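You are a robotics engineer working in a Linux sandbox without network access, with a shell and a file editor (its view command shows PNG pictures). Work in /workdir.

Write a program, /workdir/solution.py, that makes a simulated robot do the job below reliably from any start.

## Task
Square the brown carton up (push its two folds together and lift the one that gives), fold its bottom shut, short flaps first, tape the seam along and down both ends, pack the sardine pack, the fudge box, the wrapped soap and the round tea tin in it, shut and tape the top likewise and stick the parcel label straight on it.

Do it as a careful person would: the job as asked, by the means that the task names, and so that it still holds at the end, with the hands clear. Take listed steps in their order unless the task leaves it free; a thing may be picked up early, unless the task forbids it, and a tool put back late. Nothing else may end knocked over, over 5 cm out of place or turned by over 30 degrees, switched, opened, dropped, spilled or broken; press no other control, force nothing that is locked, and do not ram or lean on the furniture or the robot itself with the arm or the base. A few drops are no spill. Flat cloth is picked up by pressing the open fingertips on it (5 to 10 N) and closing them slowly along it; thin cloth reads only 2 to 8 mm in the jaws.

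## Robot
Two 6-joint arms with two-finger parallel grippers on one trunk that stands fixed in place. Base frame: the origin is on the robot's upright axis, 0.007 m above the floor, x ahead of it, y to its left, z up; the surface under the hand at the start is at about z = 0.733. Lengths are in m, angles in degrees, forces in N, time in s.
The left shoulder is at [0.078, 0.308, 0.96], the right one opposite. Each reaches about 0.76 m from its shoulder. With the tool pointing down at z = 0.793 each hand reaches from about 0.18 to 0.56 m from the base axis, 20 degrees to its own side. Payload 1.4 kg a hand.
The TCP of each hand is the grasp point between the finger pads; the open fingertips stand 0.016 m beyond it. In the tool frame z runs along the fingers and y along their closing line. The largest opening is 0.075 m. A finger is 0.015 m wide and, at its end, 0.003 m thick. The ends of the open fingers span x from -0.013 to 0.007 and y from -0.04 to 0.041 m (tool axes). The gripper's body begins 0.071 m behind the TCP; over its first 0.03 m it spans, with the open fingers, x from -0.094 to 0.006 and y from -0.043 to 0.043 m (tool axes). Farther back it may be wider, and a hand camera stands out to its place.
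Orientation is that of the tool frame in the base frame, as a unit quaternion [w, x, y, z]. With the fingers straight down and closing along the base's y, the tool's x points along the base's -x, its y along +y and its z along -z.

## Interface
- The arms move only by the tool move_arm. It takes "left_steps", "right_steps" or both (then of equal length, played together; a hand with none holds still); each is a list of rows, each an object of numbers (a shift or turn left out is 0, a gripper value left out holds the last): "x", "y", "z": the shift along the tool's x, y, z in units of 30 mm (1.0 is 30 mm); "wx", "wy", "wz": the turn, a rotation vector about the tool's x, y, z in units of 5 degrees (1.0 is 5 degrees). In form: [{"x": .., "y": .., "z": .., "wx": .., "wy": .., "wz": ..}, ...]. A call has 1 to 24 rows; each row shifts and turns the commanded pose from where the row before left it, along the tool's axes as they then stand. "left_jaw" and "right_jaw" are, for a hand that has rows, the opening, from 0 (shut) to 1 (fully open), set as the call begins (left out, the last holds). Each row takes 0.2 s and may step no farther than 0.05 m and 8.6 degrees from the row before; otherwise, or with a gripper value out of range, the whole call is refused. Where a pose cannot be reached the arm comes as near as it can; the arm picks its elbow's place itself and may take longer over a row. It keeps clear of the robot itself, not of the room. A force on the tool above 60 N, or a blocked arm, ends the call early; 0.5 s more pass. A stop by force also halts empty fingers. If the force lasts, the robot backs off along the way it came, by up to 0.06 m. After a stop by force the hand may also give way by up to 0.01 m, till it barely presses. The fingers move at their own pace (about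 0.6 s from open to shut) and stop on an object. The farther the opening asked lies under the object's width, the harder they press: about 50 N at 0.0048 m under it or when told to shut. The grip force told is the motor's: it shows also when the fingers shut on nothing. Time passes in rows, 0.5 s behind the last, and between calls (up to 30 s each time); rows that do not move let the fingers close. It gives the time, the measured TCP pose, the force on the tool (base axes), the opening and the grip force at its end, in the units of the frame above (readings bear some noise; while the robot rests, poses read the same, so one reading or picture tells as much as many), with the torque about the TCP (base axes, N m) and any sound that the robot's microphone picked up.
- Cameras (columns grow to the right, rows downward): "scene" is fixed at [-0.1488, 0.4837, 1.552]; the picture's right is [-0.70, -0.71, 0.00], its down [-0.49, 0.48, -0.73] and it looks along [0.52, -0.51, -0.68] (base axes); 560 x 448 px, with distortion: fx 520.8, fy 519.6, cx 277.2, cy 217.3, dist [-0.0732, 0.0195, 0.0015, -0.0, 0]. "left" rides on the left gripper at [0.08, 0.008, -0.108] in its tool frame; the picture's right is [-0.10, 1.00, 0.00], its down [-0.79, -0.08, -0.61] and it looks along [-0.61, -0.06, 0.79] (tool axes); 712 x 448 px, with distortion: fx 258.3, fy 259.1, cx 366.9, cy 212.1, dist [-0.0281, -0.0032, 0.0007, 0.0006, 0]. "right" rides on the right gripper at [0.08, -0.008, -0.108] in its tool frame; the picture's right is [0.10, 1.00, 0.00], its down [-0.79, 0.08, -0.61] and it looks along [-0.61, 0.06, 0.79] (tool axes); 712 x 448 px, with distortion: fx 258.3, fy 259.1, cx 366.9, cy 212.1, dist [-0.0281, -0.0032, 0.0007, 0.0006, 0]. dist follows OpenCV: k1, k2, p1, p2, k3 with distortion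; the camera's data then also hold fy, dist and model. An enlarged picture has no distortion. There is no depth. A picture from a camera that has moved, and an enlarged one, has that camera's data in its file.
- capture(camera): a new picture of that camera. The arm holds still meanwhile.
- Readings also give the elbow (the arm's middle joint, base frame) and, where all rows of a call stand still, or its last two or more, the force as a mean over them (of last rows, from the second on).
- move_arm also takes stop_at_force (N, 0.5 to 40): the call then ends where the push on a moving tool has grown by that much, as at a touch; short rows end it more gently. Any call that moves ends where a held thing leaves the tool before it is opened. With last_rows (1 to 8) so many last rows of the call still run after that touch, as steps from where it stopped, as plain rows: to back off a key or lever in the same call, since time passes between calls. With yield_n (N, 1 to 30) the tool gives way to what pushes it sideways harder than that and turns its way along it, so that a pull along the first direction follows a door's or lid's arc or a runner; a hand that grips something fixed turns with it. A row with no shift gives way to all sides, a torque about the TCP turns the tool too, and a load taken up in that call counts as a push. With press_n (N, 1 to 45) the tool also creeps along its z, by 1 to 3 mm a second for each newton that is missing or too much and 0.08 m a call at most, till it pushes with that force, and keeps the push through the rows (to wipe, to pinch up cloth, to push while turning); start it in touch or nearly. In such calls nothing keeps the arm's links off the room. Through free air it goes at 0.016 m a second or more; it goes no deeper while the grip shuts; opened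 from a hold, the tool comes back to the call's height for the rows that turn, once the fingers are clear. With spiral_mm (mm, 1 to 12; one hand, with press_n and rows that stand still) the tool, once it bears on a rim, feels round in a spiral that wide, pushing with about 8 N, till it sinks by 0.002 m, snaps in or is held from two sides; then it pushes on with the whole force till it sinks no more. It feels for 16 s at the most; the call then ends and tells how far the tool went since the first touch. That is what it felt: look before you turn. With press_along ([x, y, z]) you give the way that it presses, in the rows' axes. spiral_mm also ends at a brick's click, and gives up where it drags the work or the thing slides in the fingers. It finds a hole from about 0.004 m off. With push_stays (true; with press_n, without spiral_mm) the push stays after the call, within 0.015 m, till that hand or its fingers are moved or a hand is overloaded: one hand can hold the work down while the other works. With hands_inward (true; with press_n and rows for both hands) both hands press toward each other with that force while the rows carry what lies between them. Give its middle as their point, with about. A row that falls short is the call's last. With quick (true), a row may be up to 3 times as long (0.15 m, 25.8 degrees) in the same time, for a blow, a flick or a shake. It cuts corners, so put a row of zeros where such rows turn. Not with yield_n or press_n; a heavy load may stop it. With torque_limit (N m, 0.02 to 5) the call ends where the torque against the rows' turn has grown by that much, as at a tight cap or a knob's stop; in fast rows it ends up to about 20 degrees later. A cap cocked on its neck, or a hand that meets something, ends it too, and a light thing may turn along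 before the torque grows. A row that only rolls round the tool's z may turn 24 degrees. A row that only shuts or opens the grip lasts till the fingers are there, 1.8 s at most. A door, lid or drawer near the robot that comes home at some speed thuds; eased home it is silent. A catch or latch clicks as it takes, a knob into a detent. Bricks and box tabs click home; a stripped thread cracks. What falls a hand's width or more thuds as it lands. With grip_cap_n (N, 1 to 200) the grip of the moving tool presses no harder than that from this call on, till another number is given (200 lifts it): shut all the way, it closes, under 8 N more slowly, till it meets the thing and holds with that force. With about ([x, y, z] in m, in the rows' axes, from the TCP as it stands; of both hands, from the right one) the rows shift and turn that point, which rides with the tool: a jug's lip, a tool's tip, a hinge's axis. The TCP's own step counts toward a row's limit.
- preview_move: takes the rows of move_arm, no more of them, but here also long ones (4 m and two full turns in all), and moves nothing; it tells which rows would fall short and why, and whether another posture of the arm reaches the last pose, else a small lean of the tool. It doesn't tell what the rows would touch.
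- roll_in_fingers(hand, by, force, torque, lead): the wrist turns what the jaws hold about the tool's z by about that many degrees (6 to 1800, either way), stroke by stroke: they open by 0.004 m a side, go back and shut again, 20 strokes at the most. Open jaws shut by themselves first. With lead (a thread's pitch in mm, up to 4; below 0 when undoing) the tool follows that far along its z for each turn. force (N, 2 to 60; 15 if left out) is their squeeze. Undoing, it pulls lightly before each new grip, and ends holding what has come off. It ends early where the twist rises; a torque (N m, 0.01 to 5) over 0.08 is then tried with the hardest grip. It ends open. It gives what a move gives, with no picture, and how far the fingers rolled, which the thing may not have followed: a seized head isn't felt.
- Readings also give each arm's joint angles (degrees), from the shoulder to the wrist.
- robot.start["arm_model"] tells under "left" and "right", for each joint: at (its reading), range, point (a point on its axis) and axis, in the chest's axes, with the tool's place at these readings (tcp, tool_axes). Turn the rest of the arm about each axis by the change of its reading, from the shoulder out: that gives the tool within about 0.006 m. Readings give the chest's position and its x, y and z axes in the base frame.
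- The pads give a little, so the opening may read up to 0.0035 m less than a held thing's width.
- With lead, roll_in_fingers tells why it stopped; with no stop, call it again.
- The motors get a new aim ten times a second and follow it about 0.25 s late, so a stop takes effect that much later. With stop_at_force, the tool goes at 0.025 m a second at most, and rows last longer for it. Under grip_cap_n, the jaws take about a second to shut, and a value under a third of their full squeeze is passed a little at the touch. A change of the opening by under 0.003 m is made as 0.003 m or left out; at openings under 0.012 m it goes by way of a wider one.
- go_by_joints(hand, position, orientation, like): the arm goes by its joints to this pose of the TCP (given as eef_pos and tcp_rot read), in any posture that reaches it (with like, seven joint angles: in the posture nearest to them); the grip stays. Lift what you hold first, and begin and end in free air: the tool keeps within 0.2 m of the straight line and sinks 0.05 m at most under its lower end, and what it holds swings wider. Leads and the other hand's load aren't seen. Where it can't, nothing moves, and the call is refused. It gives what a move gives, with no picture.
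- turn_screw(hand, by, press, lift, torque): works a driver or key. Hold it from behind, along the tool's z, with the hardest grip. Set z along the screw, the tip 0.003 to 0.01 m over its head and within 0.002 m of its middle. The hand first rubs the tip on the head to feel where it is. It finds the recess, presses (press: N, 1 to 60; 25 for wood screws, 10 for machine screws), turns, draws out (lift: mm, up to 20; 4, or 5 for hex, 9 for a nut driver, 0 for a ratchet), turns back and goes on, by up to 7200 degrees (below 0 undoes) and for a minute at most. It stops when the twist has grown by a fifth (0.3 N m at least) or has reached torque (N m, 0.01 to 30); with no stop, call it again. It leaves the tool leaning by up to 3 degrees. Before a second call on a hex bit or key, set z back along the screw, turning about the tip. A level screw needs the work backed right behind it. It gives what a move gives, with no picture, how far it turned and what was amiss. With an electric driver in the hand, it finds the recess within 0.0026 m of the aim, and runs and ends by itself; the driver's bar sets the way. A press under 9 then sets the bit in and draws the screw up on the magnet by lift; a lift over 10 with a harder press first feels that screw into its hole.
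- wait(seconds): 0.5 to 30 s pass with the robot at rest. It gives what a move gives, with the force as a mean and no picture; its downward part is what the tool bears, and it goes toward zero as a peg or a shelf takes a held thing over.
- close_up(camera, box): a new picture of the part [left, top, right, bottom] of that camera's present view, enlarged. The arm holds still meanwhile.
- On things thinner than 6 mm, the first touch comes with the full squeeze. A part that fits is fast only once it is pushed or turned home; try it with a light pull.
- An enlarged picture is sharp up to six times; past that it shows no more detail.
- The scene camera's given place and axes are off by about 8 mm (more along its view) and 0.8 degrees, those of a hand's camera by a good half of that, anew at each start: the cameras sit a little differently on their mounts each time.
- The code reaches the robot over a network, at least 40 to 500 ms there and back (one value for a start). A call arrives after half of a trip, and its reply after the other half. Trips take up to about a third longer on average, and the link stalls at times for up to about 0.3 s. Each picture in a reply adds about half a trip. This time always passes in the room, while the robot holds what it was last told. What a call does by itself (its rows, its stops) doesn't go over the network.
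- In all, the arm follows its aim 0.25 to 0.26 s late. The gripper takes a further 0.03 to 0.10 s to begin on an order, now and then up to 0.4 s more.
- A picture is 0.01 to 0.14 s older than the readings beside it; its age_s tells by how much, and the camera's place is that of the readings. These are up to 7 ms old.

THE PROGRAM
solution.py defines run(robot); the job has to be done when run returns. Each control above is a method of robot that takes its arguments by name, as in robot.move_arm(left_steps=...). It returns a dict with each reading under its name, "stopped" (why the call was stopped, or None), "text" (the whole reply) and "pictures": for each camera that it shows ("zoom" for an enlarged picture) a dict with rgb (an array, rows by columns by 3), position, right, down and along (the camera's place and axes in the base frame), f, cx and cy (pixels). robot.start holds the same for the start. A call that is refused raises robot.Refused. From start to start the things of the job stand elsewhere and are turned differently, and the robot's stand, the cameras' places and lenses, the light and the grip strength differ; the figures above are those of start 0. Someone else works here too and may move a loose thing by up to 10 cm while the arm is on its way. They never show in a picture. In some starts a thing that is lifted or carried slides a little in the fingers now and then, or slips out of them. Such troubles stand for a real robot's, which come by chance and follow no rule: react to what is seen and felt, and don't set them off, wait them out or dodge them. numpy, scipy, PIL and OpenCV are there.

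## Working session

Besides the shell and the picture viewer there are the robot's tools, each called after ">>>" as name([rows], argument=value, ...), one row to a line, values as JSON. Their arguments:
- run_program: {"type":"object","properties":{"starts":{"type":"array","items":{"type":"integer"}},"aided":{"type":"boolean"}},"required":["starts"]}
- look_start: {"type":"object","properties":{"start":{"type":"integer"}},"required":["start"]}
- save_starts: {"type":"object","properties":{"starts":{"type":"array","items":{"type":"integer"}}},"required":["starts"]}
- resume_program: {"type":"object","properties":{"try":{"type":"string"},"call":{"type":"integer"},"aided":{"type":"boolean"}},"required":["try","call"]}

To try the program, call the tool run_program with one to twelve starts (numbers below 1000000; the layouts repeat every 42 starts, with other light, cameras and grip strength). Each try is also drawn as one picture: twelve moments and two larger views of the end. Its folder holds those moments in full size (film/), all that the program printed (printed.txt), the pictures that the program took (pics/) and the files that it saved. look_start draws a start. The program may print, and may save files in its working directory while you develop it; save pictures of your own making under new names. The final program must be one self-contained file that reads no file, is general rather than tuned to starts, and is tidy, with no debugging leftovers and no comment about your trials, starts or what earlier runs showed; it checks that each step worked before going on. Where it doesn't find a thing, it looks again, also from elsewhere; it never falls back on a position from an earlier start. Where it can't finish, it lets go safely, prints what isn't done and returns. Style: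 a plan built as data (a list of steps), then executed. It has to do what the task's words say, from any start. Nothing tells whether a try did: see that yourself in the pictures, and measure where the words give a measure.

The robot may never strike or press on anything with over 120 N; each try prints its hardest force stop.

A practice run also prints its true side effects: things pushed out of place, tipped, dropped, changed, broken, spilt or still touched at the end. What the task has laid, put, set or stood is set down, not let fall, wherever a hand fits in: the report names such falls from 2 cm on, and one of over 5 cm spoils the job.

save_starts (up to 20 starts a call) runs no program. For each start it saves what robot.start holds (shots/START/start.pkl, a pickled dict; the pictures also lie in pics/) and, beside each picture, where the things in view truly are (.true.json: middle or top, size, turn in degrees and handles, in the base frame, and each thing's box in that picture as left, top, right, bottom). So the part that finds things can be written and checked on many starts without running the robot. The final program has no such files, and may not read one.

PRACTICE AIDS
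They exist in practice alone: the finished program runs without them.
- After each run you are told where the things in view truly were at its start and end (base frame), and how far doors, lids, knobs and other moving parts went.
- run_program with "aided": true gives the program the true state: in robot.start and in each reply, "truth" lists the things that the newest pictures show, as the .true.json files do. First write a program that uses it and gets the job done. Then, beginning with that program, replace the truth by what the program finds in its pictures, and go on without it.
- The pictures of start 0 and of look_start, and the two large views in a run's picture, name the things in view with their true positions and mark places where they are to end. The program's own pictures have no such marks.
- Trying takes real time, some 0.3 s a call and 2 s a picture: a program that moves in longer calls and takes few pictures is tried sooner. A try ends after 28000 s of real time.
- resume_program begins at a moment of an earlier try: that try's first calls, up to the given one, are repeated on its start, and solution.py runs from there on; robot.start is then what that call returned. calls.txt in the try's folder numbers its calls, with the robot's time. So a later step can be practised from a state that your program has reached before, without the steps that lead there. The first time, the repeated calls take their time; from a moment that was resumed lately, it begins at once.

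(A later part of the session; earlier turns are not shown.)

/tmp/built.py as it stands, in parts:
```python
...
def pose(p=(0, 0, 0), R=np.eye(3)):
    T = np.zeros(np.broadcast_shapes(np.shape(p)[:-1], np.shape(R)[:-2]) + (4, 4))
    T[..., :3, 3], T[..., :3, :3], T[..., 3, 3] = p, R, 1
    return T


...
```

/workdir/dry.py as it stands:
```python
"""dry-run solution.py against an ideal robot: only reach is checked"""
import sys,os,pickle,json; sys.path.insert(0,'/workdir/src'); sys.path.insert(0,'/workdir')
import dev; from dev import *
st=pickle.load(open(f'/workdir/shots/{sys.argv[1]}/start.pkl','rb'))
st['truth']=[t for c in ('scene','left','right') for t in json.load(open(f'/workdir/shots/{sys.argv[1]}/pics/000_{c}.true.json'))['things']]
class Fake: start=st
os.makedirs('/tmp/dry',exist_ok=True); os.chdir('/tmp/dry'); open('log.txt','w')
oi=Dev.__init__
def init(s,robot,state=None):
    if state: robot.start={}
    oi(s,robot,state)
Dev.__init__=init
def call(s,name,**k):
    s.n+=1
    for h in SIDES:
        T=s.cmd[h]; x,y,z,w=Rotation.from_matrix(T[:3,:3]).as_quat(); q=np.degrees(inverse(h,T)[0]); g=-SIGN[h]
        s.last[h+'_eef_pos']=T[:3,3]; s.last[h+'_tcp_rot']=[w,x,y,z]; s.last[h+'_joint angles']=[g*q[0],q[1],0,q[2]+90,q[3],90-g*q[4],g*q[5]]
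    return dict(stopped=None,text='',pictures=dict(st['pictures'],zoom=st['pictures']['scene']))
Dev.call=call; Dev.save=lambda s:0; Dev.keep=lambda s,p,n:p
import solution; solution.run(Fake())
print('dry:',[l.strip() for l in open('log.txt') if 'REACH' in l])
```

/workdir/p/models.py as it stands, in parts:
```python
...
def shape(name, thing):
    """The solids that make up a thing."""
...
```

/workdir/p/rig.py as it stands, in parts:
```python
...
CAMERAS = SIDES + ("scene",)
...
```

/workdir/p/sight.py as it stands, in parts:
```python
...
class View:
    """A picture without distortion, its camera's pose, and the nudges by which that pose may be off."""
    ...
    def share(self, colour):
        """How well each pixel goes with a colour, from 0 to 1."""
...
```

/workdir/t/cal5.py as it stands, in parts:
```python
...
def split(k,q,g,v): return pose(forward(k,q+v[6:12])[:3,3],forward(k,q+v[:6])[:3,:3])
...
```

View /workdir/v/f413.png

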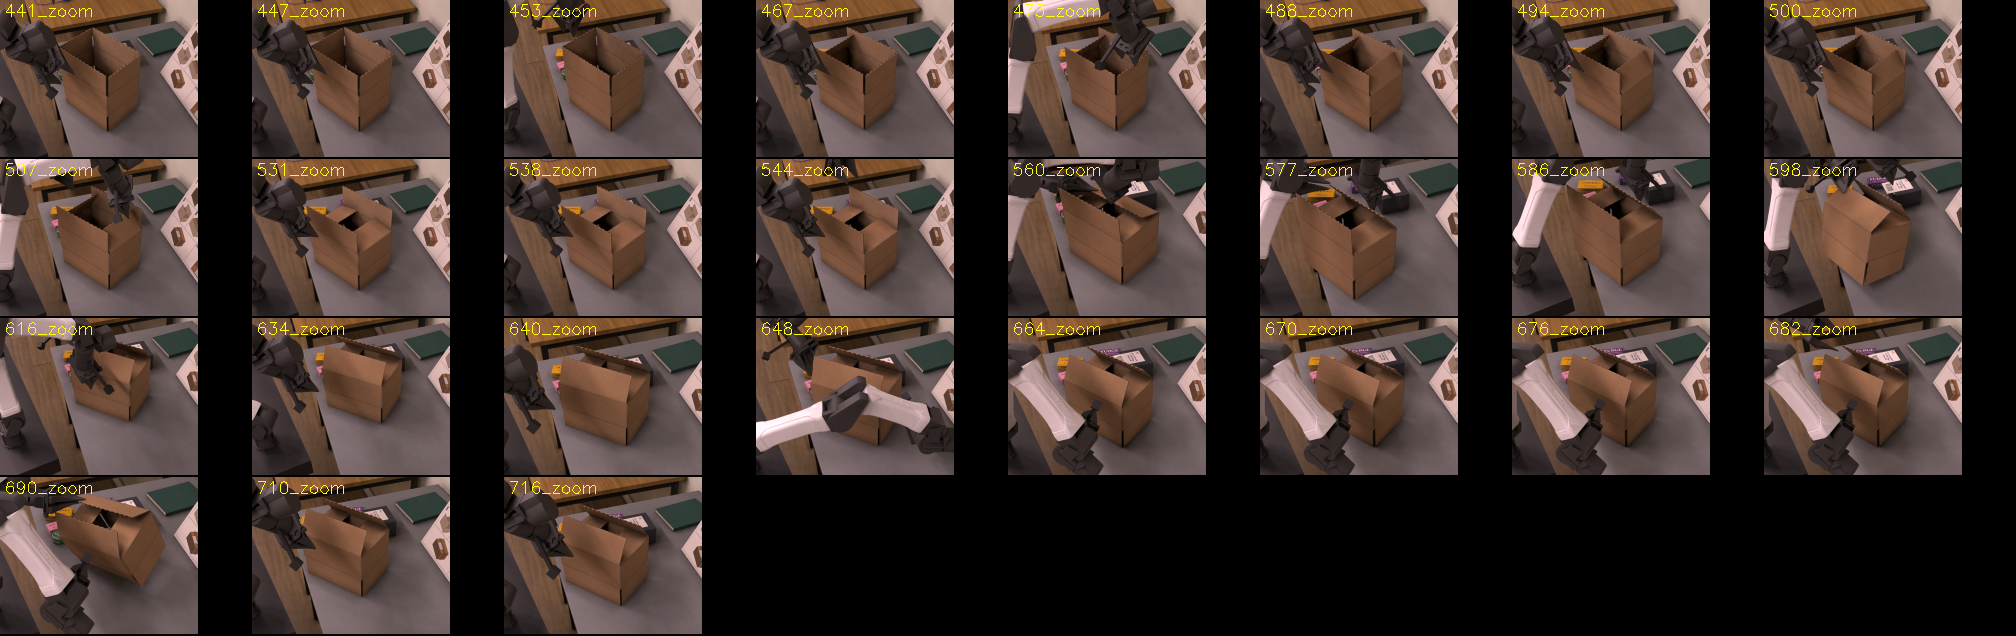

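```bash
cd /workdir; python3 - <<'E'
import cv2,numpy as np,glob
def g(s,n): 
    f=glob.glob(f'runs/138_start{s}/pics/{n}_*.png')[0]; im=cv2.imread(f); im=np.clip(im*(115/im.mean()),0,255).astype(np.uint8); k=380/im.shape[0]; im=cv2.resize(im,None,fx=k,fy=k,interpolation=cv2.INTER_AREA); cv2.putText(im,f.split('/')[-1],(4,16),0,.55,(0,255,255),1); return im
rows=[np.hstack([g(413,n) for n in (598,690,688)]),np.hstack([g(421,n) for n in (676,677,679)]),np.hstack([g(421,n) for n in (684,685,687)])]
W=max(r.shape[1] for r in rows); cv2.imwrite('v/a.png',np.vstack([np.pad(r,((0,0),(0,W-r.shape[1]),(0,0))) for r in rows]))
E
sed -n 680,692p runs/138_start413/calls.txt | cut -c1-330; grep -n "def pinch_for" -A48 p/former.py; grep -n "def find_near" -A50 p/handler.py
```

```text
680 1284.6 s capture
681 1284.8 s close_up
682 1286.3 s capture
683 1286.6 s capture
684 1286.9 s capture
685 1288.5 s capture
686 1288.8 s capture
687 1289.0 s close_up
688 1293.3 s move_arm
689 1294.2 s move_arm
690 1294.3 s capture
691 1294.6 s capture
692 1294.9 s close_up
296:    def pinch_for(self, side, hinge, cartons, others=(), alone=False, slip_out=False):
297-        """The best way for a hand to pinch a flap and take the carton through these states.
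298-
299-        Alone, it must hold the carton over its middle, or that swings down. It may leave by slipping out backwards, with the jaws just loose."""
300-        lean, flip, off, skew = grid(range(-70, 71, 10), (0, 180), np.linspace(-1, 1, 7), (0, -12, -24) if alone else [0]).T
301-        plates = [carton_plates(carton) for carton in cartons]
302-        flaps = [P.pop(hinge) for P in plates]
303-        at, turns = np.outer(off * (flaps[0].half[0] - (0.02 if slip_out else 0.035)), X) + (FLAP / 2 - 0.018) * Z, rot(Y, 180 + lean) @ rot(Z, flip)
304-        entry, held, out = pose(at, rot(X, skew) @ turns), pose(at, turns), pose(0.055 * Z - 0.015 * turns[:, :, 2])
305-        solids, rests = self.solids("carton"), [list(P.values()) for P in plates]
306-        stages = [Stage(flaps[0].pose @ out @ entry, PINCH, solids + rests[0] + flaps[:1]), Stage(flaps[0].pose @ entry, PINCH, solids, rests[0])]
307-        stages += [Stage(flap.pose @ held, CARD, solids, rest) for flap, rest in zip(flaps[1:], rests[1:])]
308-        leaving = (held @ pose(-0.075 * Z), LOOSE) if slip_out else (out @ held, PINCH)
309-        stages.append(Stage(flaps[-1].pose @ leaving[0], leaving[1], solids + rests[-1] + flaps[-1:] * slip_out))
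310-        stages[:len(others)] = [stage._replace(other=q) for stage, q in zip(stages, others)]
311-        lever = at[:, 0] - apply(inv(flaps[-1].pose), sheared(cartons[-1], 90).pose[:3, 3])[0]
312-        sunk = np.maximum(0, FLAP / 2 + 0.008 - carry(entry, HEEL[None])[:, 0, 2])
313-        return self.choose(side, stages, 0.5 * off ** 2 + (lean / 80) ** 2 + (skew / 30) ** 2 + alone * (lever / 0.07) ** 4 + (sunk / 0.009) ** 2)
314-
315-    def work_spots(self, cartons, yaw=FOLDING, step=0.02, yaws=None, but=()):
316-        """Moves for the standing carton in these states, and what each costs for lack of room and of reach. The first leaves it in place."""
317-        B = sheared(cartons[0], 90).pose
318-        steps = np.r_[[[*(B[:2, 3] - WORK_SPOT), heading(B[:3, 0])]], grid(*[np.arange(-4, 5) * step] * 2, yaws or yaw + np.arange(-3, 4) * 200 * step)]
319-        places = pose(np.c_[WORK_SPOT + steps[:, :2], np.zeros(len(steps))], rot(Z, wrap(steps[:, 2] - steps[0, 2], 180))) @ pose(-B[:3, 3] * [1, 1, 0])
320-        unhandy = ((steps[:, :2] / 0.045) ** 2).sum(1) + np.minimum((wrap(steps[:, 2] - yaw, 180) / 6) ** 2, 4)
321-        return places, np.max([self.crowding(places, shape("carton", c), self.solids("carton", *but), 0.045, 0.03) for c in cartons], 0) + unhandy * min(1, 0.02 / step) ** 2
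322-
323-    def pinch(self, carton, choices):
324-        self.come_to(choices, (PINCH, PINCH))
325-        self.check_still(carton)
326-        self.creep({c.side: c.poses[1] for c in choices}, 0.004, 2, 5)
327-        for c in choices:
328-            if not 0.0012 < self.grip(c.side, 0) < 0.0065:
329-                raise Failed("the jaws missed the flap")
330-
331-    def take_through(self, cartons, choices, numbers):
332-        """Take the pinched carton through those of its states."""
333-        for n in numbers:
334-            self.things["carton"], landing = cartons[n], n == len(cartons) - 1
335-            for c in choices:
336-                middle = apply(inv(c.poses[n + 1]), sheared(cartons[n], 90).pose[:3, 3]) if len(choices) == 1 else TIP
337-                self.load[c.side] = Load(weight=0 if landing else CARTON_WEIGHT / len(choices), middle=middle)
338-            self.move({c.side: c.poses[n + 1] for c in choices}, 0.035 if landing else 0.1)
339-            self.shoot("scene")  #D
340-            peek("truth", (mm(cartons[n].pose[:3, 3] - self.table * Z), cartons[n].form[0], [(mm(self.opening(c.side)), mm(self.lag(c.side))) for c in choices]))  #D
341-            if min(self.opening(c.side) for c in choices) < 0.001:
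342-                raise Failed("the flap slipped out of the jaws")
343-
344-    def let_go(self, choices):
51:    def find_near(self, name, views):
52-        """The best sighting of a loose thing where it was, or else round about."""
53-        thing, blockers = self.things[name], self.blockers(name)
54-        seen = refit(name, views, thing, blockers, form=np.full(len(thing.form), 0.02))
55-        if seen.score < SURE:
56-            area = np.repeat(thing.pose[:2, 3], 2) + [-0.16, 0.16, -0.16, 0.16]
57-            ways = [way._replace(form=thing.form) for way in stances(name, self.table)]
58-            seen = max(seen, search(name, views, ways, area, blockers, lift=0.003, form=np.full(len(thing.form), 0.02)), key=lambda s: s.score + 0.08 * (s is seen))
59-        return seen
60-
61-    def review(self):
62-        """Look over the bench, and note which of the loose things have been moved."""
63-        names = (self.things.keys() & self.home.keys()) - {"carton", "leaflet", *self.packed}
64-        views = self.look() if names else []
65-        for name in names:
66-            seen = self.find_near(name, views)
67-            if seen.score > SURE and 0.012 < astray(name, seen.thing, self.things[name]) < 0.13:
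68-                peek("seen", self, name, views, seen)  #D
69-                self.things[name] = seen.thing
70-
71-    def hold(self, side, name, thing, grip):
72-        """From now on the thing, given in the tool's frame, rides with the hand."""
73-        self.things.pop(name, None)
74-        weight, middle = (GUN_WEIGHT, apply(thing.pose, GUN_MIDDLE)) if name == "tape gun" else (0.8 * (name in GOODS), TIP)
75-        self.load[side] = Load(balls_round(shape(name, thing), pose()), weight, middle, TIP, name, thing, grip)
76-
77-    def check_held(self, side):
78-        """See that the hand still has its thing, and how that sits in the jaws by now."""
79-        load, hand = self.load[side], self.hand(side)
80-        if self.opening(side) < 0.012:
81-            raise Failed(f"the {load.name} slipped out of the jaws")
82-
83-        def slid(v, frame=hand):
84-            return load.thing._replace(pose=frame @ nudge(v) @ load.thing.pose)
85-
86-        def fit_lower(by):
87-            guess = np.r_[-by * hand[2, :3] * [1, 0, 1], np.zeros(3)]
88-            return fit(views, lambda v: shape(load.name, slid(v)), guess, [0.006, 0.002, 0.006, 0.02, 0.15, 0.02], self.blockers(load.name), 0.006)
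89-
90-        views = self.look(around=corners(shape(load.name, slid(np.zeros(6)))))
91-        result = fit_lower(0)
92-        if result.match < (0.6 if load.name in GOODS else 0.4):
93-            result = max([result, *map(fit_lower, (0.011, 0.022, 0.033))], key=lambda other: other.match + 0.15 * (other is result))
94-        peek("fit", load.name, views, result.eyes, shape(load.name, slid(result.values)), result.match)  #D
95-        log("   held", load.name, result.match, result.count, mm(result.values[:3]), np.degrees(result.values[3:]).round(), peek("held", load.name, slid(result.values)))  #D
96-        if result.match > 0.4:
97-            self.hold(side, load.name, slid(result.values, pose()), load.grip @ inv(nudge(result.values)))
98-
99-    def unload(self, side):
100-        load = self.load[side]
101-        if load.name:
```

View /workdir/v/a.png

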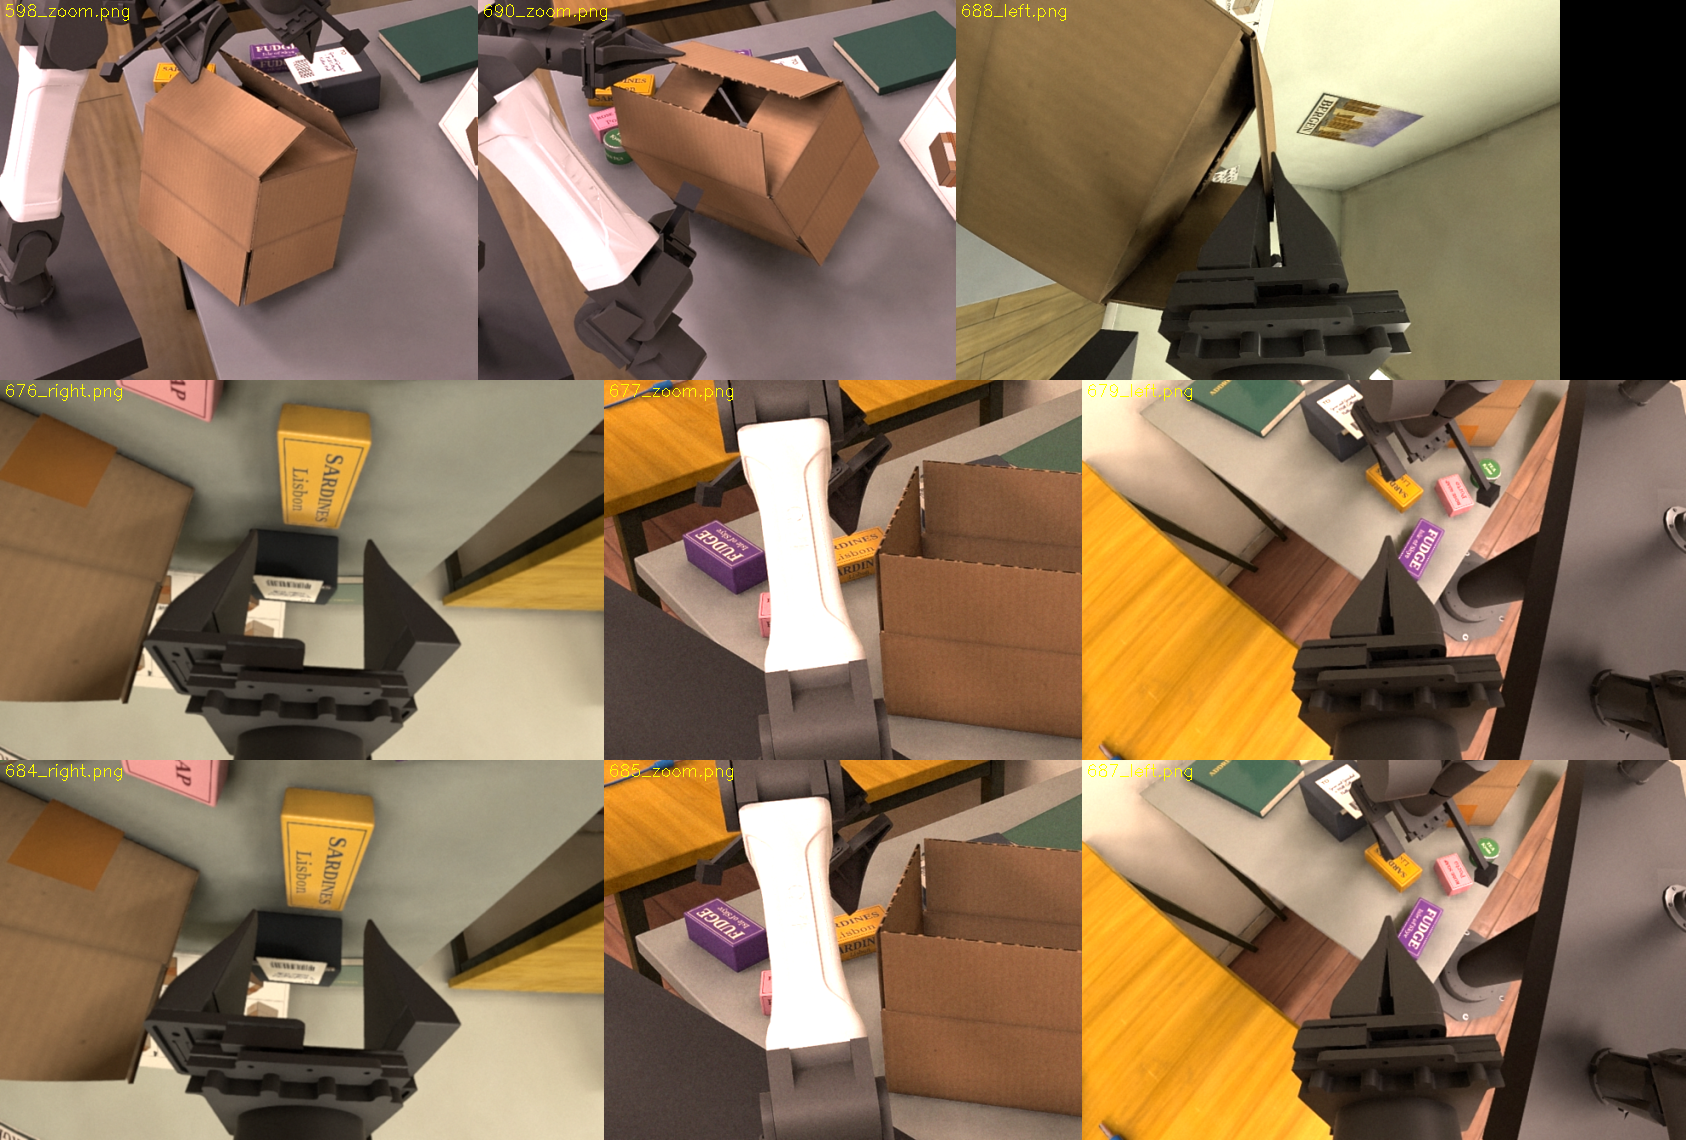

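```bash
cd /workdir; sed -n 1,251p p/sight.py; grep -n "def view" -A22 p/rig.py; grep -n "COLOURS\|^GOODS" -A4 p/models.py | head -30; cat t/dry.py | head -60
```

```text
from arms import *

# ---------------------------------------------------------------- seeing

# Hue, its tolerance, and the least and the greatest saturation, in log colour ratios against the picture's grey.
COLOURS = {"card": (54, 27, 0.17, 0.68), "tape": (52, 22, 0.55, 1.5), "yellow": (81, 13, 0.65, 3.0),
           "orange": (61, 15, 0.55, 2.0), "blue": (-136, 22, 0.3, 2.0), "purple": (-57, 20, 0.18, 2.0),
           "pink": (-13, 24, 0.2, 0.9), "green": (138, 20, 0.25, 2.0)}


def prism(sides):
    """Face normals, the ends of the edges and the faces beside them, for a prism round the unit cylinder."""
    ring = rot(Z, np.arange(sides) * 360 / sides)
    tips = ring @ [1, math.tan(math.pi / sides), 0]
    edges = [((tips[i] - Z, tips[i] + Z), (i, (i + 1) % sides)) for i in range(sides)]
    edges += [((tips[i - 1] + s * Z, tips[i] + s * Z), (i, sides + (s < 0))) for i in range(sides) for s in (1, -1)]
    return np.vstack([ring @ X, Z, -Z]), np.array([e[0] for e in edges]), np.array([e[1] for e in edges])


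PRISMS = {sides: prism(sides) for sides in (4, 24)}


def cast(eye, rays, solids):
    """For each ray: how many of its lengths off it meets a solid, and that face's normal."""
    depth, normal = np.full(len(rays), 1e3), np.zeros((len(rays), 3))
    for solid in solids:
        faces = PRISMS[solid.sides][0] / solid.half @ solid.pose[:3, :3].T
        slope = rays @ faces.T + 1e-9
        t = (1 - faces @ (eye - solid.pose[:3, 3])) / slope
        entry = np.where(slope < 0, t, -1)
        first = entry.max(1)
        hit = (first > 0) & (first < np.where(slope > 0, t, 1e3).min(1)) & (first < depth)
        depth[hit], normal[hit] = first[hit], unit(faces)[entry[hit].argmax(1)]
    return depth, normal


class View:
    """A picture without distortion, its camera's pose, and the nudges by which that pose may be off."""

    def __init__(self, picture, eye, doubt, lumps=(), grey=None):
        self.eye, self.doubt, self.shares = eye, doubt, {}
        self.focal = np.array([picture["f"], picture.get("fy", picture["f"])])
        self.middle = np.array([picture["cx"], picture["cy"]])
        self.rgb = np.ascontiguousarray(picture["rgb"])
        self.clear = np.pad(np.ones(np.array(self.rgb.shape[:2]) - 6, np.float32), 3)
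        if picture.get("dist") is not None:
            lens = np.vstack([np.c_[np.diag(self.focal), self.middle], Z])
            self.rgb, self.clear = (cv2.undistort(a, lens, np.array(picture["dist"], float)) for a in (self.rgb, self.clear))
        logs = np.log(cv2.GaussianBlur(self.rgb.astype(np.float32), (0, 0), 0.8) + 6)
        self.tones = logs @ np.float32([[1, 0, 1 / 3], [-1, 1, 1 / 3], [0, -1, 1 / 3]])
        self.grey = self.find_grey() if grey is None else grey
        self.tones -= np.float32([*self.grey, np.median(self.tones[::4, ::4, 2])])
        self.slopes = [cv2.Sobel(self.tones, -1, *way, scale=1000).astype(np.int16) for way in ((1, 0), (0, 1))]
        ring = (rot(Z, np.arange(0, 360, 30)) @ X)
        for centres, radii in lumps:
            ahead = apply(inv(eye), centres)[:, 2] > radii + 0.005
            if ahead.any():
                across = axes(centres[ahead] - eye[:3, 3], eye[:3, 0] + 0.01 * eye[:3, 1])
                rim = centres[ahead, None] + radii[ahead, None, None] * (ring @ np.swapaxes(across, 1, 2))
                cv2.fillConvexPoly(self.clear, cv2.convexHull(self.project(rim.reshape(-1, 3)).astype(np.int32)), 0)

    def find_grey(self):
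        tones = self.tones[::4, ::4].reshape(-1, 3)
        tints, grey = tones[tones[:, 2] > 3.2, :2], np.array([0.03, 0.08])
        for width in (0.12, 0.1, 0.08, 0.07, 0.06, 0.06):
            weight = np.exp(-((tints - grey) ** 2).sum(1) / (2 * width ** 2)) + 1e-12
            grey = weight @ tints / weight.sum()
        return grey

    def share(self, colour):
        """How well each pixel goes with a colour, from 0 to 1."""
        if colour not in self.shares:
            a, b, light = cv2.split(self.tones)
            depth = np.hypot(a, b) + 1e-3
            if colour == "white":
                share = np.clip((light - 0.15) / 0.25, 0, 1) * np.exp(-(depth / 0.2) ** 4)
            elif colour == "dark":
                share = np.clip((-0.25 - light) / 0.3, 0, 1) * np.exp(-(depth / 0.4) ** 4)
            elif colour == "bare":
                share = (1 - self.share("green")) * np.exp(-(depth / 0.4) ** 4)
            else:
                hue, width, least, most = COLOURS[colour]
                off = wrap(np.degrees(np.arctan2(b, a)) - hue) / width
                share = np.exp(-off ** 4 - 0.7 * (least / depth) ** 4 - 0.7 * (depth / most) ** 8)
            self.shares[colour] = share.astype(np.float32)
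        return self.shares[colour]

    def project(self, points, eye=None):
        local = apply(inv(self.eye if eye is None else eye), points)
        return local[..., :2] / np.maximum(local[..., 2:], 0.01) * self.focal + self.middle

    def rays(self, pixels, eye=None):
        flat = (pixels - self.middle) / self.focal
        return np.c_[flat, np.ones(len(flat))] @ (self.eye if eye is None else eye)[:3, :3].T


def sample(image, pixels):
    """The image's values at a table of pixel places; 0 outside it."""
    return cv2.remap(image, np.clip(pixels, -9, 9999).astype(np.float32), None, cv2.INTER_LINEAR)


def outline(view, eye, solids, blockers, spacing):
    """Points on the solids' edges in sight: place, solid, outward way in the picture, and whether the rest lies behind."""
    found = []
    for n, solid in enumerate(solids):
        normals, ends, beside = PRISMS[solid.sides]
        facing = (normals @ (apply(inv(solid.pose), eye[:3, 3]) / solid.half) > 1)[beside].sum(1)
        sharp = (facing == 2) & (min(solid.half) > 0.004) & ((solid.sides == 4) | (beside[:, 1] >= solid.sides))
        pick = np.flatnonzero((facing == 1) | sharp)
        a, b = np.swapaxes(apply(solid.pose, ends[pick] * solid.half), 0, 1)
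        counts = np.maximum(np.linalg.norm(b - a, axis=1) / spacing + 0.3, solid.sides > 4).astype(int)
        if solid.colour and counts.any():
            edge = np.repeat(np.arange(len(pick)), counts)
            along = np.concatenate([(np.arange(c) + 0.5) / max(c, 1) for c in counts])[:, None]
            found.append(np.c_[a[edge] + along * (b - a)[edge], unit(b - a)[edge], np.full(len(edge), n), sharp[pick][edge]])
    found = np.concatenate(found + [np.zeros((0, 8))])
    points, owner, inner = found[:, :3], found[:, 6].astype(int), found[:, 7] > 0
    pixels = view.project(points, eye)
    way = unit(view.project(points + 1e-3 * found[:, 3:6], eye) - pixels)[:, ::-1] * [1, -1]
    middles = np.array([s.pose[:3, 3] for s in solids])[owner]
    way *= np.sign((way * (pixels - view.project(0.99 * points + 0.01 * middles, eye))).sum(1))[:, None]
    rays = points - eye[:3, 3]
    seen = (apply(inv(eye), points)[:, 2] > 0.05) & (cast(eye[:3, 3], unit(rays), solids + blockers)[0] > np.linalg.norm(rays, axis=1) - 0.0015)
    if len(points):
        seen &= sample(view.clear, pixels[:, None] + np.array([[-4], [0], [4]]) * way[:, None]).min(1) > 0.9
    points, owner, inner, pixels, way = (a[seen] for a in (points, owner, inner, pixels, way))
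    step = way * np.maximum(1.5, view.focal[0] * 0.003 / np.linalg.norm(points - eye[:3, 3], axis=1))[:, None]
    beyond = view.rays(pixels + step, eye)
    depth, normal = cast(eye[:3, 3], beyond, [s for s in solids if s.colour])
    alike = (normal * cast(eye[:3, 3], view.rays(pixels - step, eye), solids)[1]).sum(1) > 0.93
    flush = alike & (np.abs(((eye[:3, 3] + depth[:, None] * beyond - points) * normal).sum(1)) < 0.002)
    return points[~flush], owner[~flush], way[~flush], (inner | (depth < 10))[~flush]


def edges_near(view, pixels, way, inner, colours, span):
    """The four likeliest edges across each point: how many pixels off they lie, and how likely they are."""
    steps = np.arange(-span - 4, span + 5)
    line = pixels[:, None] + steps[:, None] * way[:, None]
    side = (way[:, ::-1] * [1, -1])[:, None]
    gx, gy = (sum(sample(g, line + k * side) / 24000 for k in (-2.5, 0, 2.5)) for g in view.slopes)
    across = np.linalg.norm(gx * way[:, None, :1] + gy * way[:, None, 1:], axis=2)
    along = np.linalg.norm(gx * side[..., :1] + gy * side[..., 1:], axis=2)
    share = np.zeros_like(across)
    for colour in set(colours):
        share[colours == colour] = sample(view.share(colour), line[colours == colour])
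    inside, outside = np.maximum(share[:, :-8], share[:, 2:-6]), np.minimum(share[:, 8:], share[:, 6:-2])
    before, at, after = across[:, 3:-5], across[:, 4:-4], across[:, 5:-3]
    crisp = np.maximum(at - 1.5 * along[:, 4:-4] - 0.004, 0)
    weight = crisp / (crisp + 0.012) * ((at > before) & (at >= after)) * sample(view.clear, line[:, 4:-4])
    weight *= np.where(inner[:, None], 0.7 * np.maximum(inside, outside) * (0.5 + 0.5 * np.minimum(inside, outside)),
                       (0.1 + 0.9 * inside) * (1 - 0.6 * outside))
    place = steps[4:-4] + np.clip(0.5 * (after - before) / np.maximum(2 * at - before - after, 1e-6), -0.5, 0.5)
    best = np.argsort(-weight * (1 - 0.3 * np.abs(steps[4:-4]) / span), axis=1)[:, :4]
    return np.take_along_axis(place, best, 1), np.take_along_axis(weight, best, 1)


Fit = namedtuple("Fit", "values spread match count eyes grasp proof")


def fit(views, build, guess, spread, blockers=(), spacing=0.012, spans=(30, 12, 6, 4)):
    """Set the values of a model, build(values) -> solids, so that its edges lie on those in the views.

    Gives the values, their spread, the share of the edge points that were found, their number,
    the cameras' poses as corrected, for each camera how firmly its picture fixes that pose,
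    and for each solid by how much its edges that were found outweigh those that were not."""
    guess, spread, size = np.array(guess, float), np.array(spread, float), len(guess)
    z, chance = np.zeros(size + 6 * len(views)), np.random.default_rng(0)
    own = [slice(size + 6 * k, size + 6 * k + 6) for k in range(len(views))]
    for span in spans:
        values = guess + spread * z[:size]
        solids = build(values)
        shapes = np.array([[s.pose[:3] * [*s.half, 1] for s in model]
                           for model in [solids] + [build(values + 0.01 * step) for step in np.diag(spread)]])
        back = np.linalg.inv(shapes[0, :, :, :3])
        rows = []
        for view, part in zip(views, own):
            eye = view.eye @ nudge(view.doubt @ z[part])
            points, owner, way, inner = outline(view, eye, solids, list(blockers), spacing)
            if len(points):
                pixels, J = view.project(points, eye), np.zeros((len(points), len(z)))
                local = np.c_[np.einsum("nij,nj->ni", back[owner], points - shapes[0, owner, :, 3]), np.ones(len(points))]
                J[:, :size] = 100 * ((view.project(np.einsum("pnij,nj->pni", shapes[1:, owner], local), eye) - pixels) * way).sum(2).T
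                J[:, part] = np.transpose([100 * ((view.project(points, eye @ nudge(0.01 * v)) - pixels) * way).sum(1) for v in view.doubt.T])
                colours = np.array([s.colour or "" for s in solids])[owner]
                grain, faint = np.hypot(0.7, 0.001 * view.focal[0] / apply(inv(eye), points)[:, 2]), inner | (colours == "bare")
                rows.append((J, *edges_near(view, pixels, way, inner, colours, int(span * max(1, np.median(grain)))), grain, faint, owner))
        if not rows:
            return Fit(guess, spread, 0.0, 0, [view.eye for view in views], [np.zeros((6, 6))] * len(views), np.zeros(len(solids)))
        J, place, weight, grain, faint, owner = (np.concatenate(column) for column in zip(*rows))
        J, place = J / grain[:, None], place / grain[:, None]
        tries = 1 if span < 10 else 16
        steps = chance.normal(size=(tries, len(z))) * np.minimum(1, 0.3 * span / (np.abs(J).max(0) + 1e-9))
        steps[:2] = 0
        widest = span * np.resize([0.4, 0.15], tries)[:, None]
        for level in np.linspace(1, 0, 4 + span // 3):
            width = 1.2 * np.maximum(widest / 1.2, 1) ** level
            miss = place - (steps @ J.T)[..., None]
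            belief = weight * np.exp(-0.5 * (miss / width[..., None]) ** 2)
            total = belief.sum(2) + 1e-9
            trust = 0.25 * total / (total + 0.15) / width ** 2
            H = (J.T * trust[:, None]) @ J + np.eye(len(z))
            pull = (trust * (belief * miss).sum(2) / total) @ J - z - steps
            steps = steps + np.linalg.solve(H, pull[..., None])[..., 0]
        hit = (weight * np.exp(-0.5 * ((place - (steps @ J.T)[..., None]) / 2) ** 2)).max(2)
        best = np.argmax(hit.sum(1) - ((z + steps) ** 2).sum(1))
        z = z + steps[best]
    grasp = [np.linalg.inv(v.doubt).T @ (H[best, p, p] - np.eye(6)) @ np.linalg.inv(v.doubt) for v, p in zip(views, own)]
    return Fit(guess + spread * z[:size], spread * np.sqrt(np.diag(np.linalg.inv(H[best]))[:size]),
               hit[best].sum() / (1 - 0.6 * faint).sum(), len(J), [v.eye @ nudge(v.doubt @ z[p]) for v, p in zip(views, own)], grasp,
               np.bincount(owner, hit[best] - 0.35 * (1 - 0.6 * faint), len(solids)))


def likely_places(views, solids, area, yaws, count):
    """The shifts and turns on the table that best cover the solids' colours; area is (x0, x1, y0, y1)."""
    cell, chance = 0.01, np.random.default_rng(0)
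    sizes = np.array([np.prod(np.sort(solid.half)[1:]) ** 0.5 for solid in solids])
    probes = []
    for solid in (solids[n] for n in chance.choice(len(solids), 60, p=sizes / sizes.sum())):
        probes.append((apply(solid.pose, chance.uniform(-0.85, 0.85, 3) * solid.half), solid.colour, 1.0))
        ray = probes[-1][0] + np.outer(np.arange(0, 0.6, 0.004), rot(Z, chance.uniform(0, 360)) @ X)
        probes.append((ray[np.argmax(np.min([distance(ray, s) for s in solids], 0) > 0.025)], solid.colour, -0.7))
    rim = int(np.abs([p[:2] for p, _, _ in probes]).max() * 1.42 / cell) + 2
    xs, ys = (np.arange(low - rim * cell, high + rim * cell, cell) for low, high in (area[:2], area[2:]))
    layers, scores = {}, np.zeros((len(yaws), len(xs) - 2 * rim, len(ys) - 2 * rim), np.float32)
    for point, colour, weight in probes:
        key = colour, round(point[2] / 0.02) * 0.02
        if key not in layers:
            cells = np.stack(np.broadcast_arrays(xs[:, None], ys, key[1]), -1)
            seen = [(sample(v.clear, pixels), sample(v.share(colour), pixels)) for v in views for pixels in [v.project(cells)]]
            layers[key] = sum(clear * share for clear, share in seen) / (0.5 + sum(clear for clear, _ in seen))
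        for score, (i, j) in zip(scores, np.round((rot(Z, yaws) @ point)[:, :2] / cell).astype(int) + rim):
            score += weight * layers[key][i:i + score.shape[0], j:j + score.shape[1]]
    places = []
    for _ in range(count):
        k, i, j = np.unravel_index(scores.argmax(), scores.shape)
        places.append(pose([xs[i + rim], ys[j + rim], 0], rot(Z, yaws[k])))
        scores[np.abs(wrap(yaws - yaws[k])) < 25, max(0, i - 4):i + 5, max(0, j - 4):j + 5] = -99
    return places


def coverage(views, eyes, solids, blockers):
    """How well the solids' faces in sight show their colours, from 0 to 1."""
    total, count = 0.0, 1.0
    for solid in solids:
        points = apply(solid.pose, grid(*[(-0.6, 0, 0.6) if h > 0.004 else [0] for h in solid.half]) * solid.half)
        others = [s for s in solids if s is not solid] + list(blockers)
        for view, eye in zip(views, eyes) if solid.colour else ():
            pixels, rays = view.project(points, eye)[None], points - eye[:3, 3]
            seen = sample(view.clear, pixels)[0] * (cast(eye[:3, 3], rays, others)[0] >= cast(eye[:3, 3], rays, [solid])[0])
            total, count = total + seen @ sample(view.share(solid.colour), pixels)[0], count + seen.sum()
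    return total / count
237:    def view(self, shot):
238-        effect, camera = trim_effect(shot, self.trim), shot.camera
239-        play = np.repeat([0.0004, 0.0004] if camera == "scene" else np.multiply([0.0015, 0.005], 1 + np.linalg.norm(self.push[camera]) / 3), 3)
240-        lumps = [lump for side in SIDES for lump in self.arms[side].lumps(shot.joints[side] + self.arms[side].offsets, shot.openings[side], side == camera)]
241-        return View(shot.picture, trimmed_eye(shot, self.trim), np.linalg.cholesky(effect @ self.trim_doubt @ effect.T + np.diag(play ** 2)),
242-                    lumps, np.median(self.greys[camera], 0) if self.greys[camera] else None)
17:GOODS = {"sardine pack": ("yellow", (0.052, 0.028, 0.0135), 4), "fudge box": ("purple", (0.05, 0.024, 0.018), 4),
18-         "wrapped soap": ("pink", (0.0385, 0.0245, 0.014), 4), "tea tin": ("green", (0.0255, 0.0255, 0.0195), 24)}
19-
20-# The tape gun's frame: origin in the roller, x away from the handle, y towards the roll.
21-ROLL, HANDLE, GUN_MIDDLE, ROLLER = np.array([-0.1073, 0.0578, 0.002]), np.array([-0.23, 0.031, 0]), np.array([-0.115, 0.045, 0]), 0.013
from common import *
from survey import *
import copy
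LAY=pickle.load(open('/workdir/t/lay.pkl','rb')); st=pickle.load(open('/workdir/shots/9/start.pkl','rb'))
def make(cls,n):
    class Fake:
        start=st; Refused=KeyError; t=0
        def move_arm(s,**k):
            s.t+=.7+.2*max([len(b) for a,b in k.items() if 'steps' in a]+[0]); r=dict(j.reply,stopped=None,text='',time=s.t)
            for h in SIDES:
                T=AS_READ[h].forward(j.aim[h]); r[h+'_eef_pos']=T[:3,3]; r[h+'_tcp_rot']=np.roll(Rotation.from_matrix(T[:3,:3]).as_quat(),1)
                if h+'_jaw' in k: r[h+'_grip_width']=max(k[h+'_jaw']*.075,getattr(j,'fake_width',.003))
            return r
        wait=move_arm
    class Dry(cls):
        def shoot(s,*a,**k): pass
        look=shoot
        def watch(s,*g,**k):
            if g: s.things['carton']=g[0]
            return s.carton
        def close_look(s,side,name): j.fake_width=2*GOODS[name][1][1] if name in GOODS else .022; return True
        def review(s): pass
        def check_held(s,side): pass
        def pinch(s,*a): j.fake_width=.003; cls.pinch(s,*a)
    j=Dry(Fake()); j.table,j.things=copy.deepcopy(LAY[n]); j.home=dict(j.things)
    feet=corners([s for s in j.solids() if s.colour]); j.free=cv2.convexHull(feet[feet[:,2]<j.table+.02,:2].astype(np.float32))[:,0].astype(float)
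    j.step_back(); return j
def from_ck(cls,path):
    j=make(cls,3)
    with open('/workdir/runs/'+path,'rb') as f: pickle.load(f); d=pickle.load(f)[0]
    j.__dict__.update(d); return j
def replay(cls,run,n,count=3):
    """A job in the state of the last checkpoint before call n, with the readings and the last pictures of call n; its real watch() is j.real_watch."""
    import harness,os,types
    ck=[f for f in sorted(glob.glob(f'/workdir/runs/{run}/ck*.pkl')) if int(f[-8:-4])<=n][-1]
    j=from_ck(cls,ck[14:]); shots=[]
    for k in range(n-count+1,n+1):
        d=pickle.load(open(f'/workdir/runs/{run}/shot{k:03d}.pkl','rb')); r=j.reply=d['last']; p=d['pic']
        cam=min(SIDES,key=lambda s:np.linalg.norm(np.array(r[s+'_eef_pos'])-p['position'])); cam=cam if np.linalg.norm(np.array(r[cam+'_eef_pos'])-p['position'])<.2 else 'scene'
        shots.append(j.snapshot(cam,p))
    j.restart(*SIDES); harness.H.T=d['T']; harness.H.job=j; j.true=harness.true_carton()
    j.look=lambda *a,**k:[j.view(s) for s in shots]; j.real_watch=types.MethodType(cls.watch,j); return j
```

```bash
cd /workdir; cat > t/hue421.py <<'E'
from common import *
from survey import *
import json
for run,probe in (('138_start421',[('676_right',(350,60,420,160)),('677_zoom',None),('679_left',(350,115,390,145)),('679_left',(20,300,120,400))]),):
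    G={}
    for cam in CAMERAS:
        F=sorted((int(f.split('/')[-1].split('_')[0]),f) for f in glob.glob(f'/workdir/runs/{run}/pics/*_{cam}.png'))[:9 if cam!='scene' else 2]
        gs=[View(dict(rgb=cv2.imread(f)[...,::-1],f=1,cx=0,cy=0),pose(),None).grey for _,f in F]
        G[cam]=np.median(gs,0); print(cam,np.round(gs,2).tolist())
    for name,box in probe:
        cam=name.split('_')[1].replace('zoom','scene')
        v=View(dict(rgb=cv2.imread(f'/workdir/runs/{run}/pics/{name}.png')[...,::-1],f=1,cx=0,cy=0),pose(),None,grey=G[cam])
        box=box or (285,185,320,210)
        t=v.tones[box[1]:box[3],box[0]:box[2]].reshape(-1,3)
        print(name,np.percentile(np.degrees(np.arctan2(t[:,1],t[:,0])),[20,50,80]).round(),np.percentile(np.hypot(t[:,0],t[:,1]),[20,50,80]).round(2),v.share('yellow')[box[1]:box[3],box[0]:box[2]].mean())
E
cd t; OPENBLAS_NUM_THREADS=1 python3 hue421.py; cd ..; sed -n 85,131p p/models.py; ls shots | wc -l; cat shots/9/pics/*scene.true.json | python3 -c "
import json,sys; d=json.load(sys.stdin); d=d if isinstance(d,list) else d.get('things',d)
print([x for x in d if 'sard' in str(x)][:1])"; ls shots/9/pics; nproc
```

```text
left [[0.15, 0.13], [0.15, 0.14], [0.14, 0.14], [0.14, 0.14], [0.14, 0.15], [0.15, 0.14], [0.14, 0.14], [0.14, 0.14], [0.14, 0.14]]
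right [[0.06, 0.15], [0.07, 0.16], [0.06, 0.15], [0.07, 0.14], [0.07, 0.15], [0.06, 0.15], [0.06, 0.16], [0.06, 0.16], [0.06, 0.14]]
scene [[0.18, 0.13], [0.18, 0.13]]
676_right [70. 73. 74.] [0.51 0.73 0.84] 0.4408346
677_zoom [69. 72. 74.] [0.65 0.82 0.95] 0.5319272
679_left [73. 77. 79.] [0.69 1.14 1.44] 0.73439515
679_left [78. 78. 79.] [1.26 1.31 1.39] 0.9557048
    if name == "carton":
        return [Thing(pose((table + (WIDTH + CARD) / 2) * Z, rot(X, 90)), np.array([2.0] + [0] * 8))]
    if name in GOODS:
        _, half, sides = GOODS[name]
        turns = rot(X, np.array([0, 90, 180, 270])) if sides > 4 else (np.eye(3), rot(X, 90), rot(Y, 90))
        return [Thing(pose((table + np.abs(R[2]) @ half) * Z, R), np.ones(1)) for R in turns]
    if name == "tape gun":
        return [Thing(gun_stance(table, *stance)) for stance in GUN_STANCES]
    return [Thing(pose((table + {"feeder": FEEDER_HEIGHT, "leaflet": -0.007}[name]) * Z))]


Sighting = namedtuple("Sighting", "thing score spread fit")


def refit(name, views, thing, blockers=(), shift=0.015, twist=6.0, lift=0.001, tilt=0.2, form=None, **options):
    """Fit a thing to the views, starting from where it is thought to be."""
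    def placed(v):
        return Thing(pose(thing.pose[:3, 3] + v[:3], expm(np.radians(v[3:6])) @ thing.pose[:3, :3]), v[6:])

    form = np.full(len(thing.form), 0.05) if form is None else form
    spacing = {"carton": 0.012, "leaflet": 0.025}.get(name, 0.006)
    result = fit(views, lambda v: shape(name, placed(v)), np.r_[np.zeros(6), thing.form],
                 np.r_[shift, shift, lift, tilt, tilt, twist, form], blockers, spacing, **options)
    found = placed(result.values)
    score = result.match * min(1, result.count / 30) * min(1, coverage(views, result.eyes, shape(name, found), blockers) / 0.7)
    return Sighting(found, score, result.spread, result)


def search(name, views, ways, area, blockers=(), **options):
    """The best sighting of a thing anywhere in the area."""
    yaws = np.arange(0, 180, 15) if name in GOODS else np.arange(-50, 51, 10) if name == "feeder" else np.arange(0, 360, 10)
    found = []
    for rank, way in enumerate(ways):
        solids = [solid for solid in shape(name, way) if solid.colour not in (None, "bare")]
        is_round = len(solids) == 1 and solids[0].sides > 4 and abs(way.pose[2, 2]) > 0.9
        for place in likely_places(views, solids, area, yaws[:1] if is_round else yaws, 4 if is_round or not rank else 2):
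            seen = refit(name, views, way._replace(pose=place @ way.pose), blockers, **{"twist": 10, "shift": 0.015 + 0.01 * is_round, **options})
            found.append((seen.score - 0.08 * (rank > 0), seen))
    return max(found, key=lambda f: f[0])[1]


def search_leaflet(views, table, behind, blockers):
    """The best sighting of the leaflet's stand, which faces the robot from behind the given point."""
    way = stances("leaflet", table)[0].pose
    places = [pose([behind[0] + x, behind[1] + y, 0], rot(Z, yaw)) for x, y, yaw in grid((0.15, 0.23, 0.31, 0.39), (-0.1, 0, 0.1), (-16, 0, 16))]
    return max((refit("leaflet", views, Thing(place @ way), blockers, 0.05, 12, 0.004, spans=(45, 20, 10, 5)) for place in places),
               key=lambda seen: seen.score)
20
[{'name': 'sardine pack', 'centre': [0.343, 0.222, 0.754], 'size': [0.104, 0.056, 0.028], 'yaw': -174.0, 'tilt': 0, 'foot_top_z': [0.74, 0.768], 'box': [166, 200, 175, 216]}]
000_left.json
000_left.png
000_left.true.json
000_right.json
000_right.png
000_right.true.json
000_scene.json
000_scene.png
000_scene.true.json
2
```

```bash
cd /workdir; grep -n "short_strokes" p/*.py; cat sub.py mk.sh; grep -n "def set_for_folding" -A32 p/turner.py; grep -n "def watch" -A26 p/handler.py; grep -n "def come_to" -A16 p/*.py; grep -n "^FAIR\|DOABLE =" p/*.py; ls runs/137_start404/ck* runs/13[345]_*/ck* 2>/dev/null | awk -F/ '{print $2}' | uniq -c
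```

```text
p/closer.py:68:    def short_strokes(self, carton, end, most):
p/closer.py:196:            hinges, cartons, choices = self.short_strokes(carton, end, 132 if end == "bottom" else 116)
def sub(path,*pairs):
    path='/workdir/'+path; s=open(path).read()
    for a,b in pairs:
        assert a in s,(path,a); s=s.replace(a,b)
    open(path,'w').write(s)
def cut(path,a,b,new=''):
    path='/workdir/'+path; s=open(path).read(); i=s.index(a); j=s.index(b,i) if b else len(s); open(path,'w').write(s[:i]+new+s[j:])
#!/bin/bash
# mk.sh [stop index] [most failures] : write the dev stub as solution.py (modules are frozen in a snapshot so that p/ may be edited during a run)
S=/workdir/snap/$(date +%s); mkdir -p $S; cp /workdir/p/*.py $S
cat > /workdir/solution.py <<F
import os; os.environ['OPENBLAS_NUM_THREADS']='1'
import sys; sys.path.insert(0,'$S')
from job import *
import harness
def run(robot):
    harness.H.stop,harness.H.most=${1:-99},${2:-99}
    j,i=harness.begin(Job,robot)
    try: log('LEFT',[s.what for s in j.carry_out(PLAN)][:1])
    except Exception: log('CRASH',harness.traceback.format_exc()[-900:])
F
94:    def set_for_folding(self, attempt, end):
95-        """Set the carton so that the right hand fits in between its long flaps, and the left one can bend them. The empty one is limp, and moved only at need."""
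96-        def cost(carton):
97-            if flap_angles(carton, LONG, end).min() > AJAR:
98-                return 0
99-            carton, hinges = bent(carton, {(wall, end): 90 * (wall in SHORT) for wall in WALLS}), [(wall, end) for wall in LONG]
100-            bridges = [self.bridge(carton, hinge, [None]).cost - 5.5 for hinge in hinges if flap_angles(self.carton, LONG, end).max() < 20]
101-            return max(0, min(self.long_cost(carton, order) for order in (hinges, hinges[::-1])) - 11, *bridges)
102-
103-        self.set_handy(attempt, 0.6 if self.packed else 2.5, further_cost=cost)
104-
105-    def turn_over(self, attempt):
106-        """Lift the carton by its open end, so that it swings round, and set it down on its taped bottom."""
107-        carton = self.watch()
108-        if carton.pose[2, 2] > 0.9:
109-            return
110-        upright = resting(carton._replace(pose=ground(carton.pose, 0)), self.table)
111-        places, cost = self.work_spots([upright])
112-
113-        def plan(n):
114-            goal, way = places[n // 2] @ upright.pose, (1, -1)[n % 2]
115-            pivot, edge = PIVOT * [1, way, 1], np.array([0, -way * (WIDTH + CARD) / 2, -(HEIGHT + CARD) / 2])
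116-            landing = goal @ pose(edge, rot(X, way * np.array([38, 26, 13, 0]))) @ pose(-edge)
117-            swings = pose([*apply(carton.pose, pivot)[:2], self.table + SWING], upright.pose[:3, :3] @ rot(X, way * np.array([32, -10, 80, 120]))) @ pose(-pivot)
118-            cartons = [carton._replace(pose=P) for P in (carton.pose, swings[0], pose(0.02 * Z) @ landing[0], *landing)]
119-            choices = self.clamp_for(cartons, pivot)
120-            room = self.crowding(np.r_[swings, landing], shape("carton", carton._replace(pose=pose())), self.solids("carton"), 0.025, 1).max()
121-            return room + sum(c.cost for c in choices), (cartons, choices)
122-
123-        cost, (cartons, choices) = cheapest_of(np.repeat(cost, 2) + np.random.default_rng(attempt).uniform(0, 0.3, 2 * len(cost)), plan, 10)
124-        log("   turn", cost, why(*choices), mm(cartons[-1].pose[:2, 3]), heading(cartons[-1].pose[:3, 0]))  #D
125-        self.clamp_through(cartons, choices)
126-        if self.find_carton().pose[2, 2] < 0.9:
133:    def watch(self, *guesses, free=SIDES):
134-        """Look at the carton, and take the best fit from these guesses of its state. The free hands may move to see more."""
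135-        guesses = guesses or [self.carton]
136-        middle = guesses[0].pose[:3, 3]
137-        plays = [0.2 if end in self.shut else 4 * 2 ** (up * guesses[0].pose[2, 2]) for end, up in ENDS.items()]
138-        play = np.r_[1 if self.shut else 8, np.repeat(plays, 4)]
139-        for attempt in range(3):
140-            for side in free if attempt else ():
141-                self.lookout(side, middle, 0.3 + 0.12 * attempt, 0.3 - 0.1 * attempt)
142-            views = self.look(around=None if attempt else middle + 1.2 * (corners(shape("carton", guesses[0])) - middle))
143-            found = [self.fit_carton(views, guess, play) for guess in guesses]
144-            for guess in guesses if max(seen.score for seen in found) < 0.55 else ():
145-                way = guess._replace(pose=inv(ground(guess.pose, 0)) @ guess.pose)
146-                yaws = heading(guess.pose[:3, 0]) + np.arange(-80, 81, 10)
147-                for place in likely_places(views, shape("carton", way), np.repeat(middle[:2], 2) + [-0.2, 0.2, -0.2, 0.2], yaws, 3):
148-                    found.append(self.fit_carton(views, way._replace(pose=place @ way.pose), play))
149-            seen = max(found, key=lambda s: s.score + 0.03 * (s is found[0]))
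150-            peek("seen", self, "carton", views, seen)  #D
151-            if seen.score > 0.5 - 0.05 * attempt:
152-                self.things["carton"] = seen.thing
153-                return seen.thing
154-        raise Failed("the carton is not as it should be")
155-
156-    def find_carton(self):
157-        """Find the carton, on whichever face it has come to rest and however far it is open."""
158-        stiff = flap_angles(self.carton, SHORT, "bottom").min() > 60
159-        ways = grid([90], (0, 90, 180, 270)) if stiff else grid((2, 25, 50, 75, 100), (90, 180))
p/handler.py:184:    def come_to(self, choices, openings=(0.0, 0.0), most=DOABLE):
p/handler.py-185-        """Take each hand through free air to the first pose of its choice, and settle it there."""
p/handler.py-186-        for choice in choices:
p/handler.py-187-            if choice.cost > most:
p/handler.py-188-                raise Failed(f"the {choice.side} hand lacks reach or room")
p/handler.py-189-        for choice, opening in zip(choices, openings):
p/handler.py-190-            self.go(choice.side, choice.poses[0], opening)
p/handler.py-191-        self.creep({choice.side: choice.poses[0] for choice in choices}, tries=2)
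p/handler.py:5:FAIR, DOABLE = 3.0, 9.0
     13 133_start212
     27 133_start213
     27 133_start217
     32 133_start219
     29 133_start220
     27 133_start221
     27 133_start223
     27 133_start226
     27 133_start230
     27 133_start232
     36 133_start234
     27 133_start241
     27 134_start214
      2 134_start218
     30 134_start222
     27 134_start231
     27 134_start233
     27 134_start235
     28 134_start237
     27 134_start238
     29 134_start254
     27 134_start272
     20 134_start276
     27 134_start318
     27 135_start218
     27 135_start257
     27 135_start258
     27 135_start266
     29 135_start267
     27 135_start269
     27 135_start270
     27 135_start271
     28 135_start277
     27 135_start278
     27 135_start281
     37 135_start360
      9 137_start404
```

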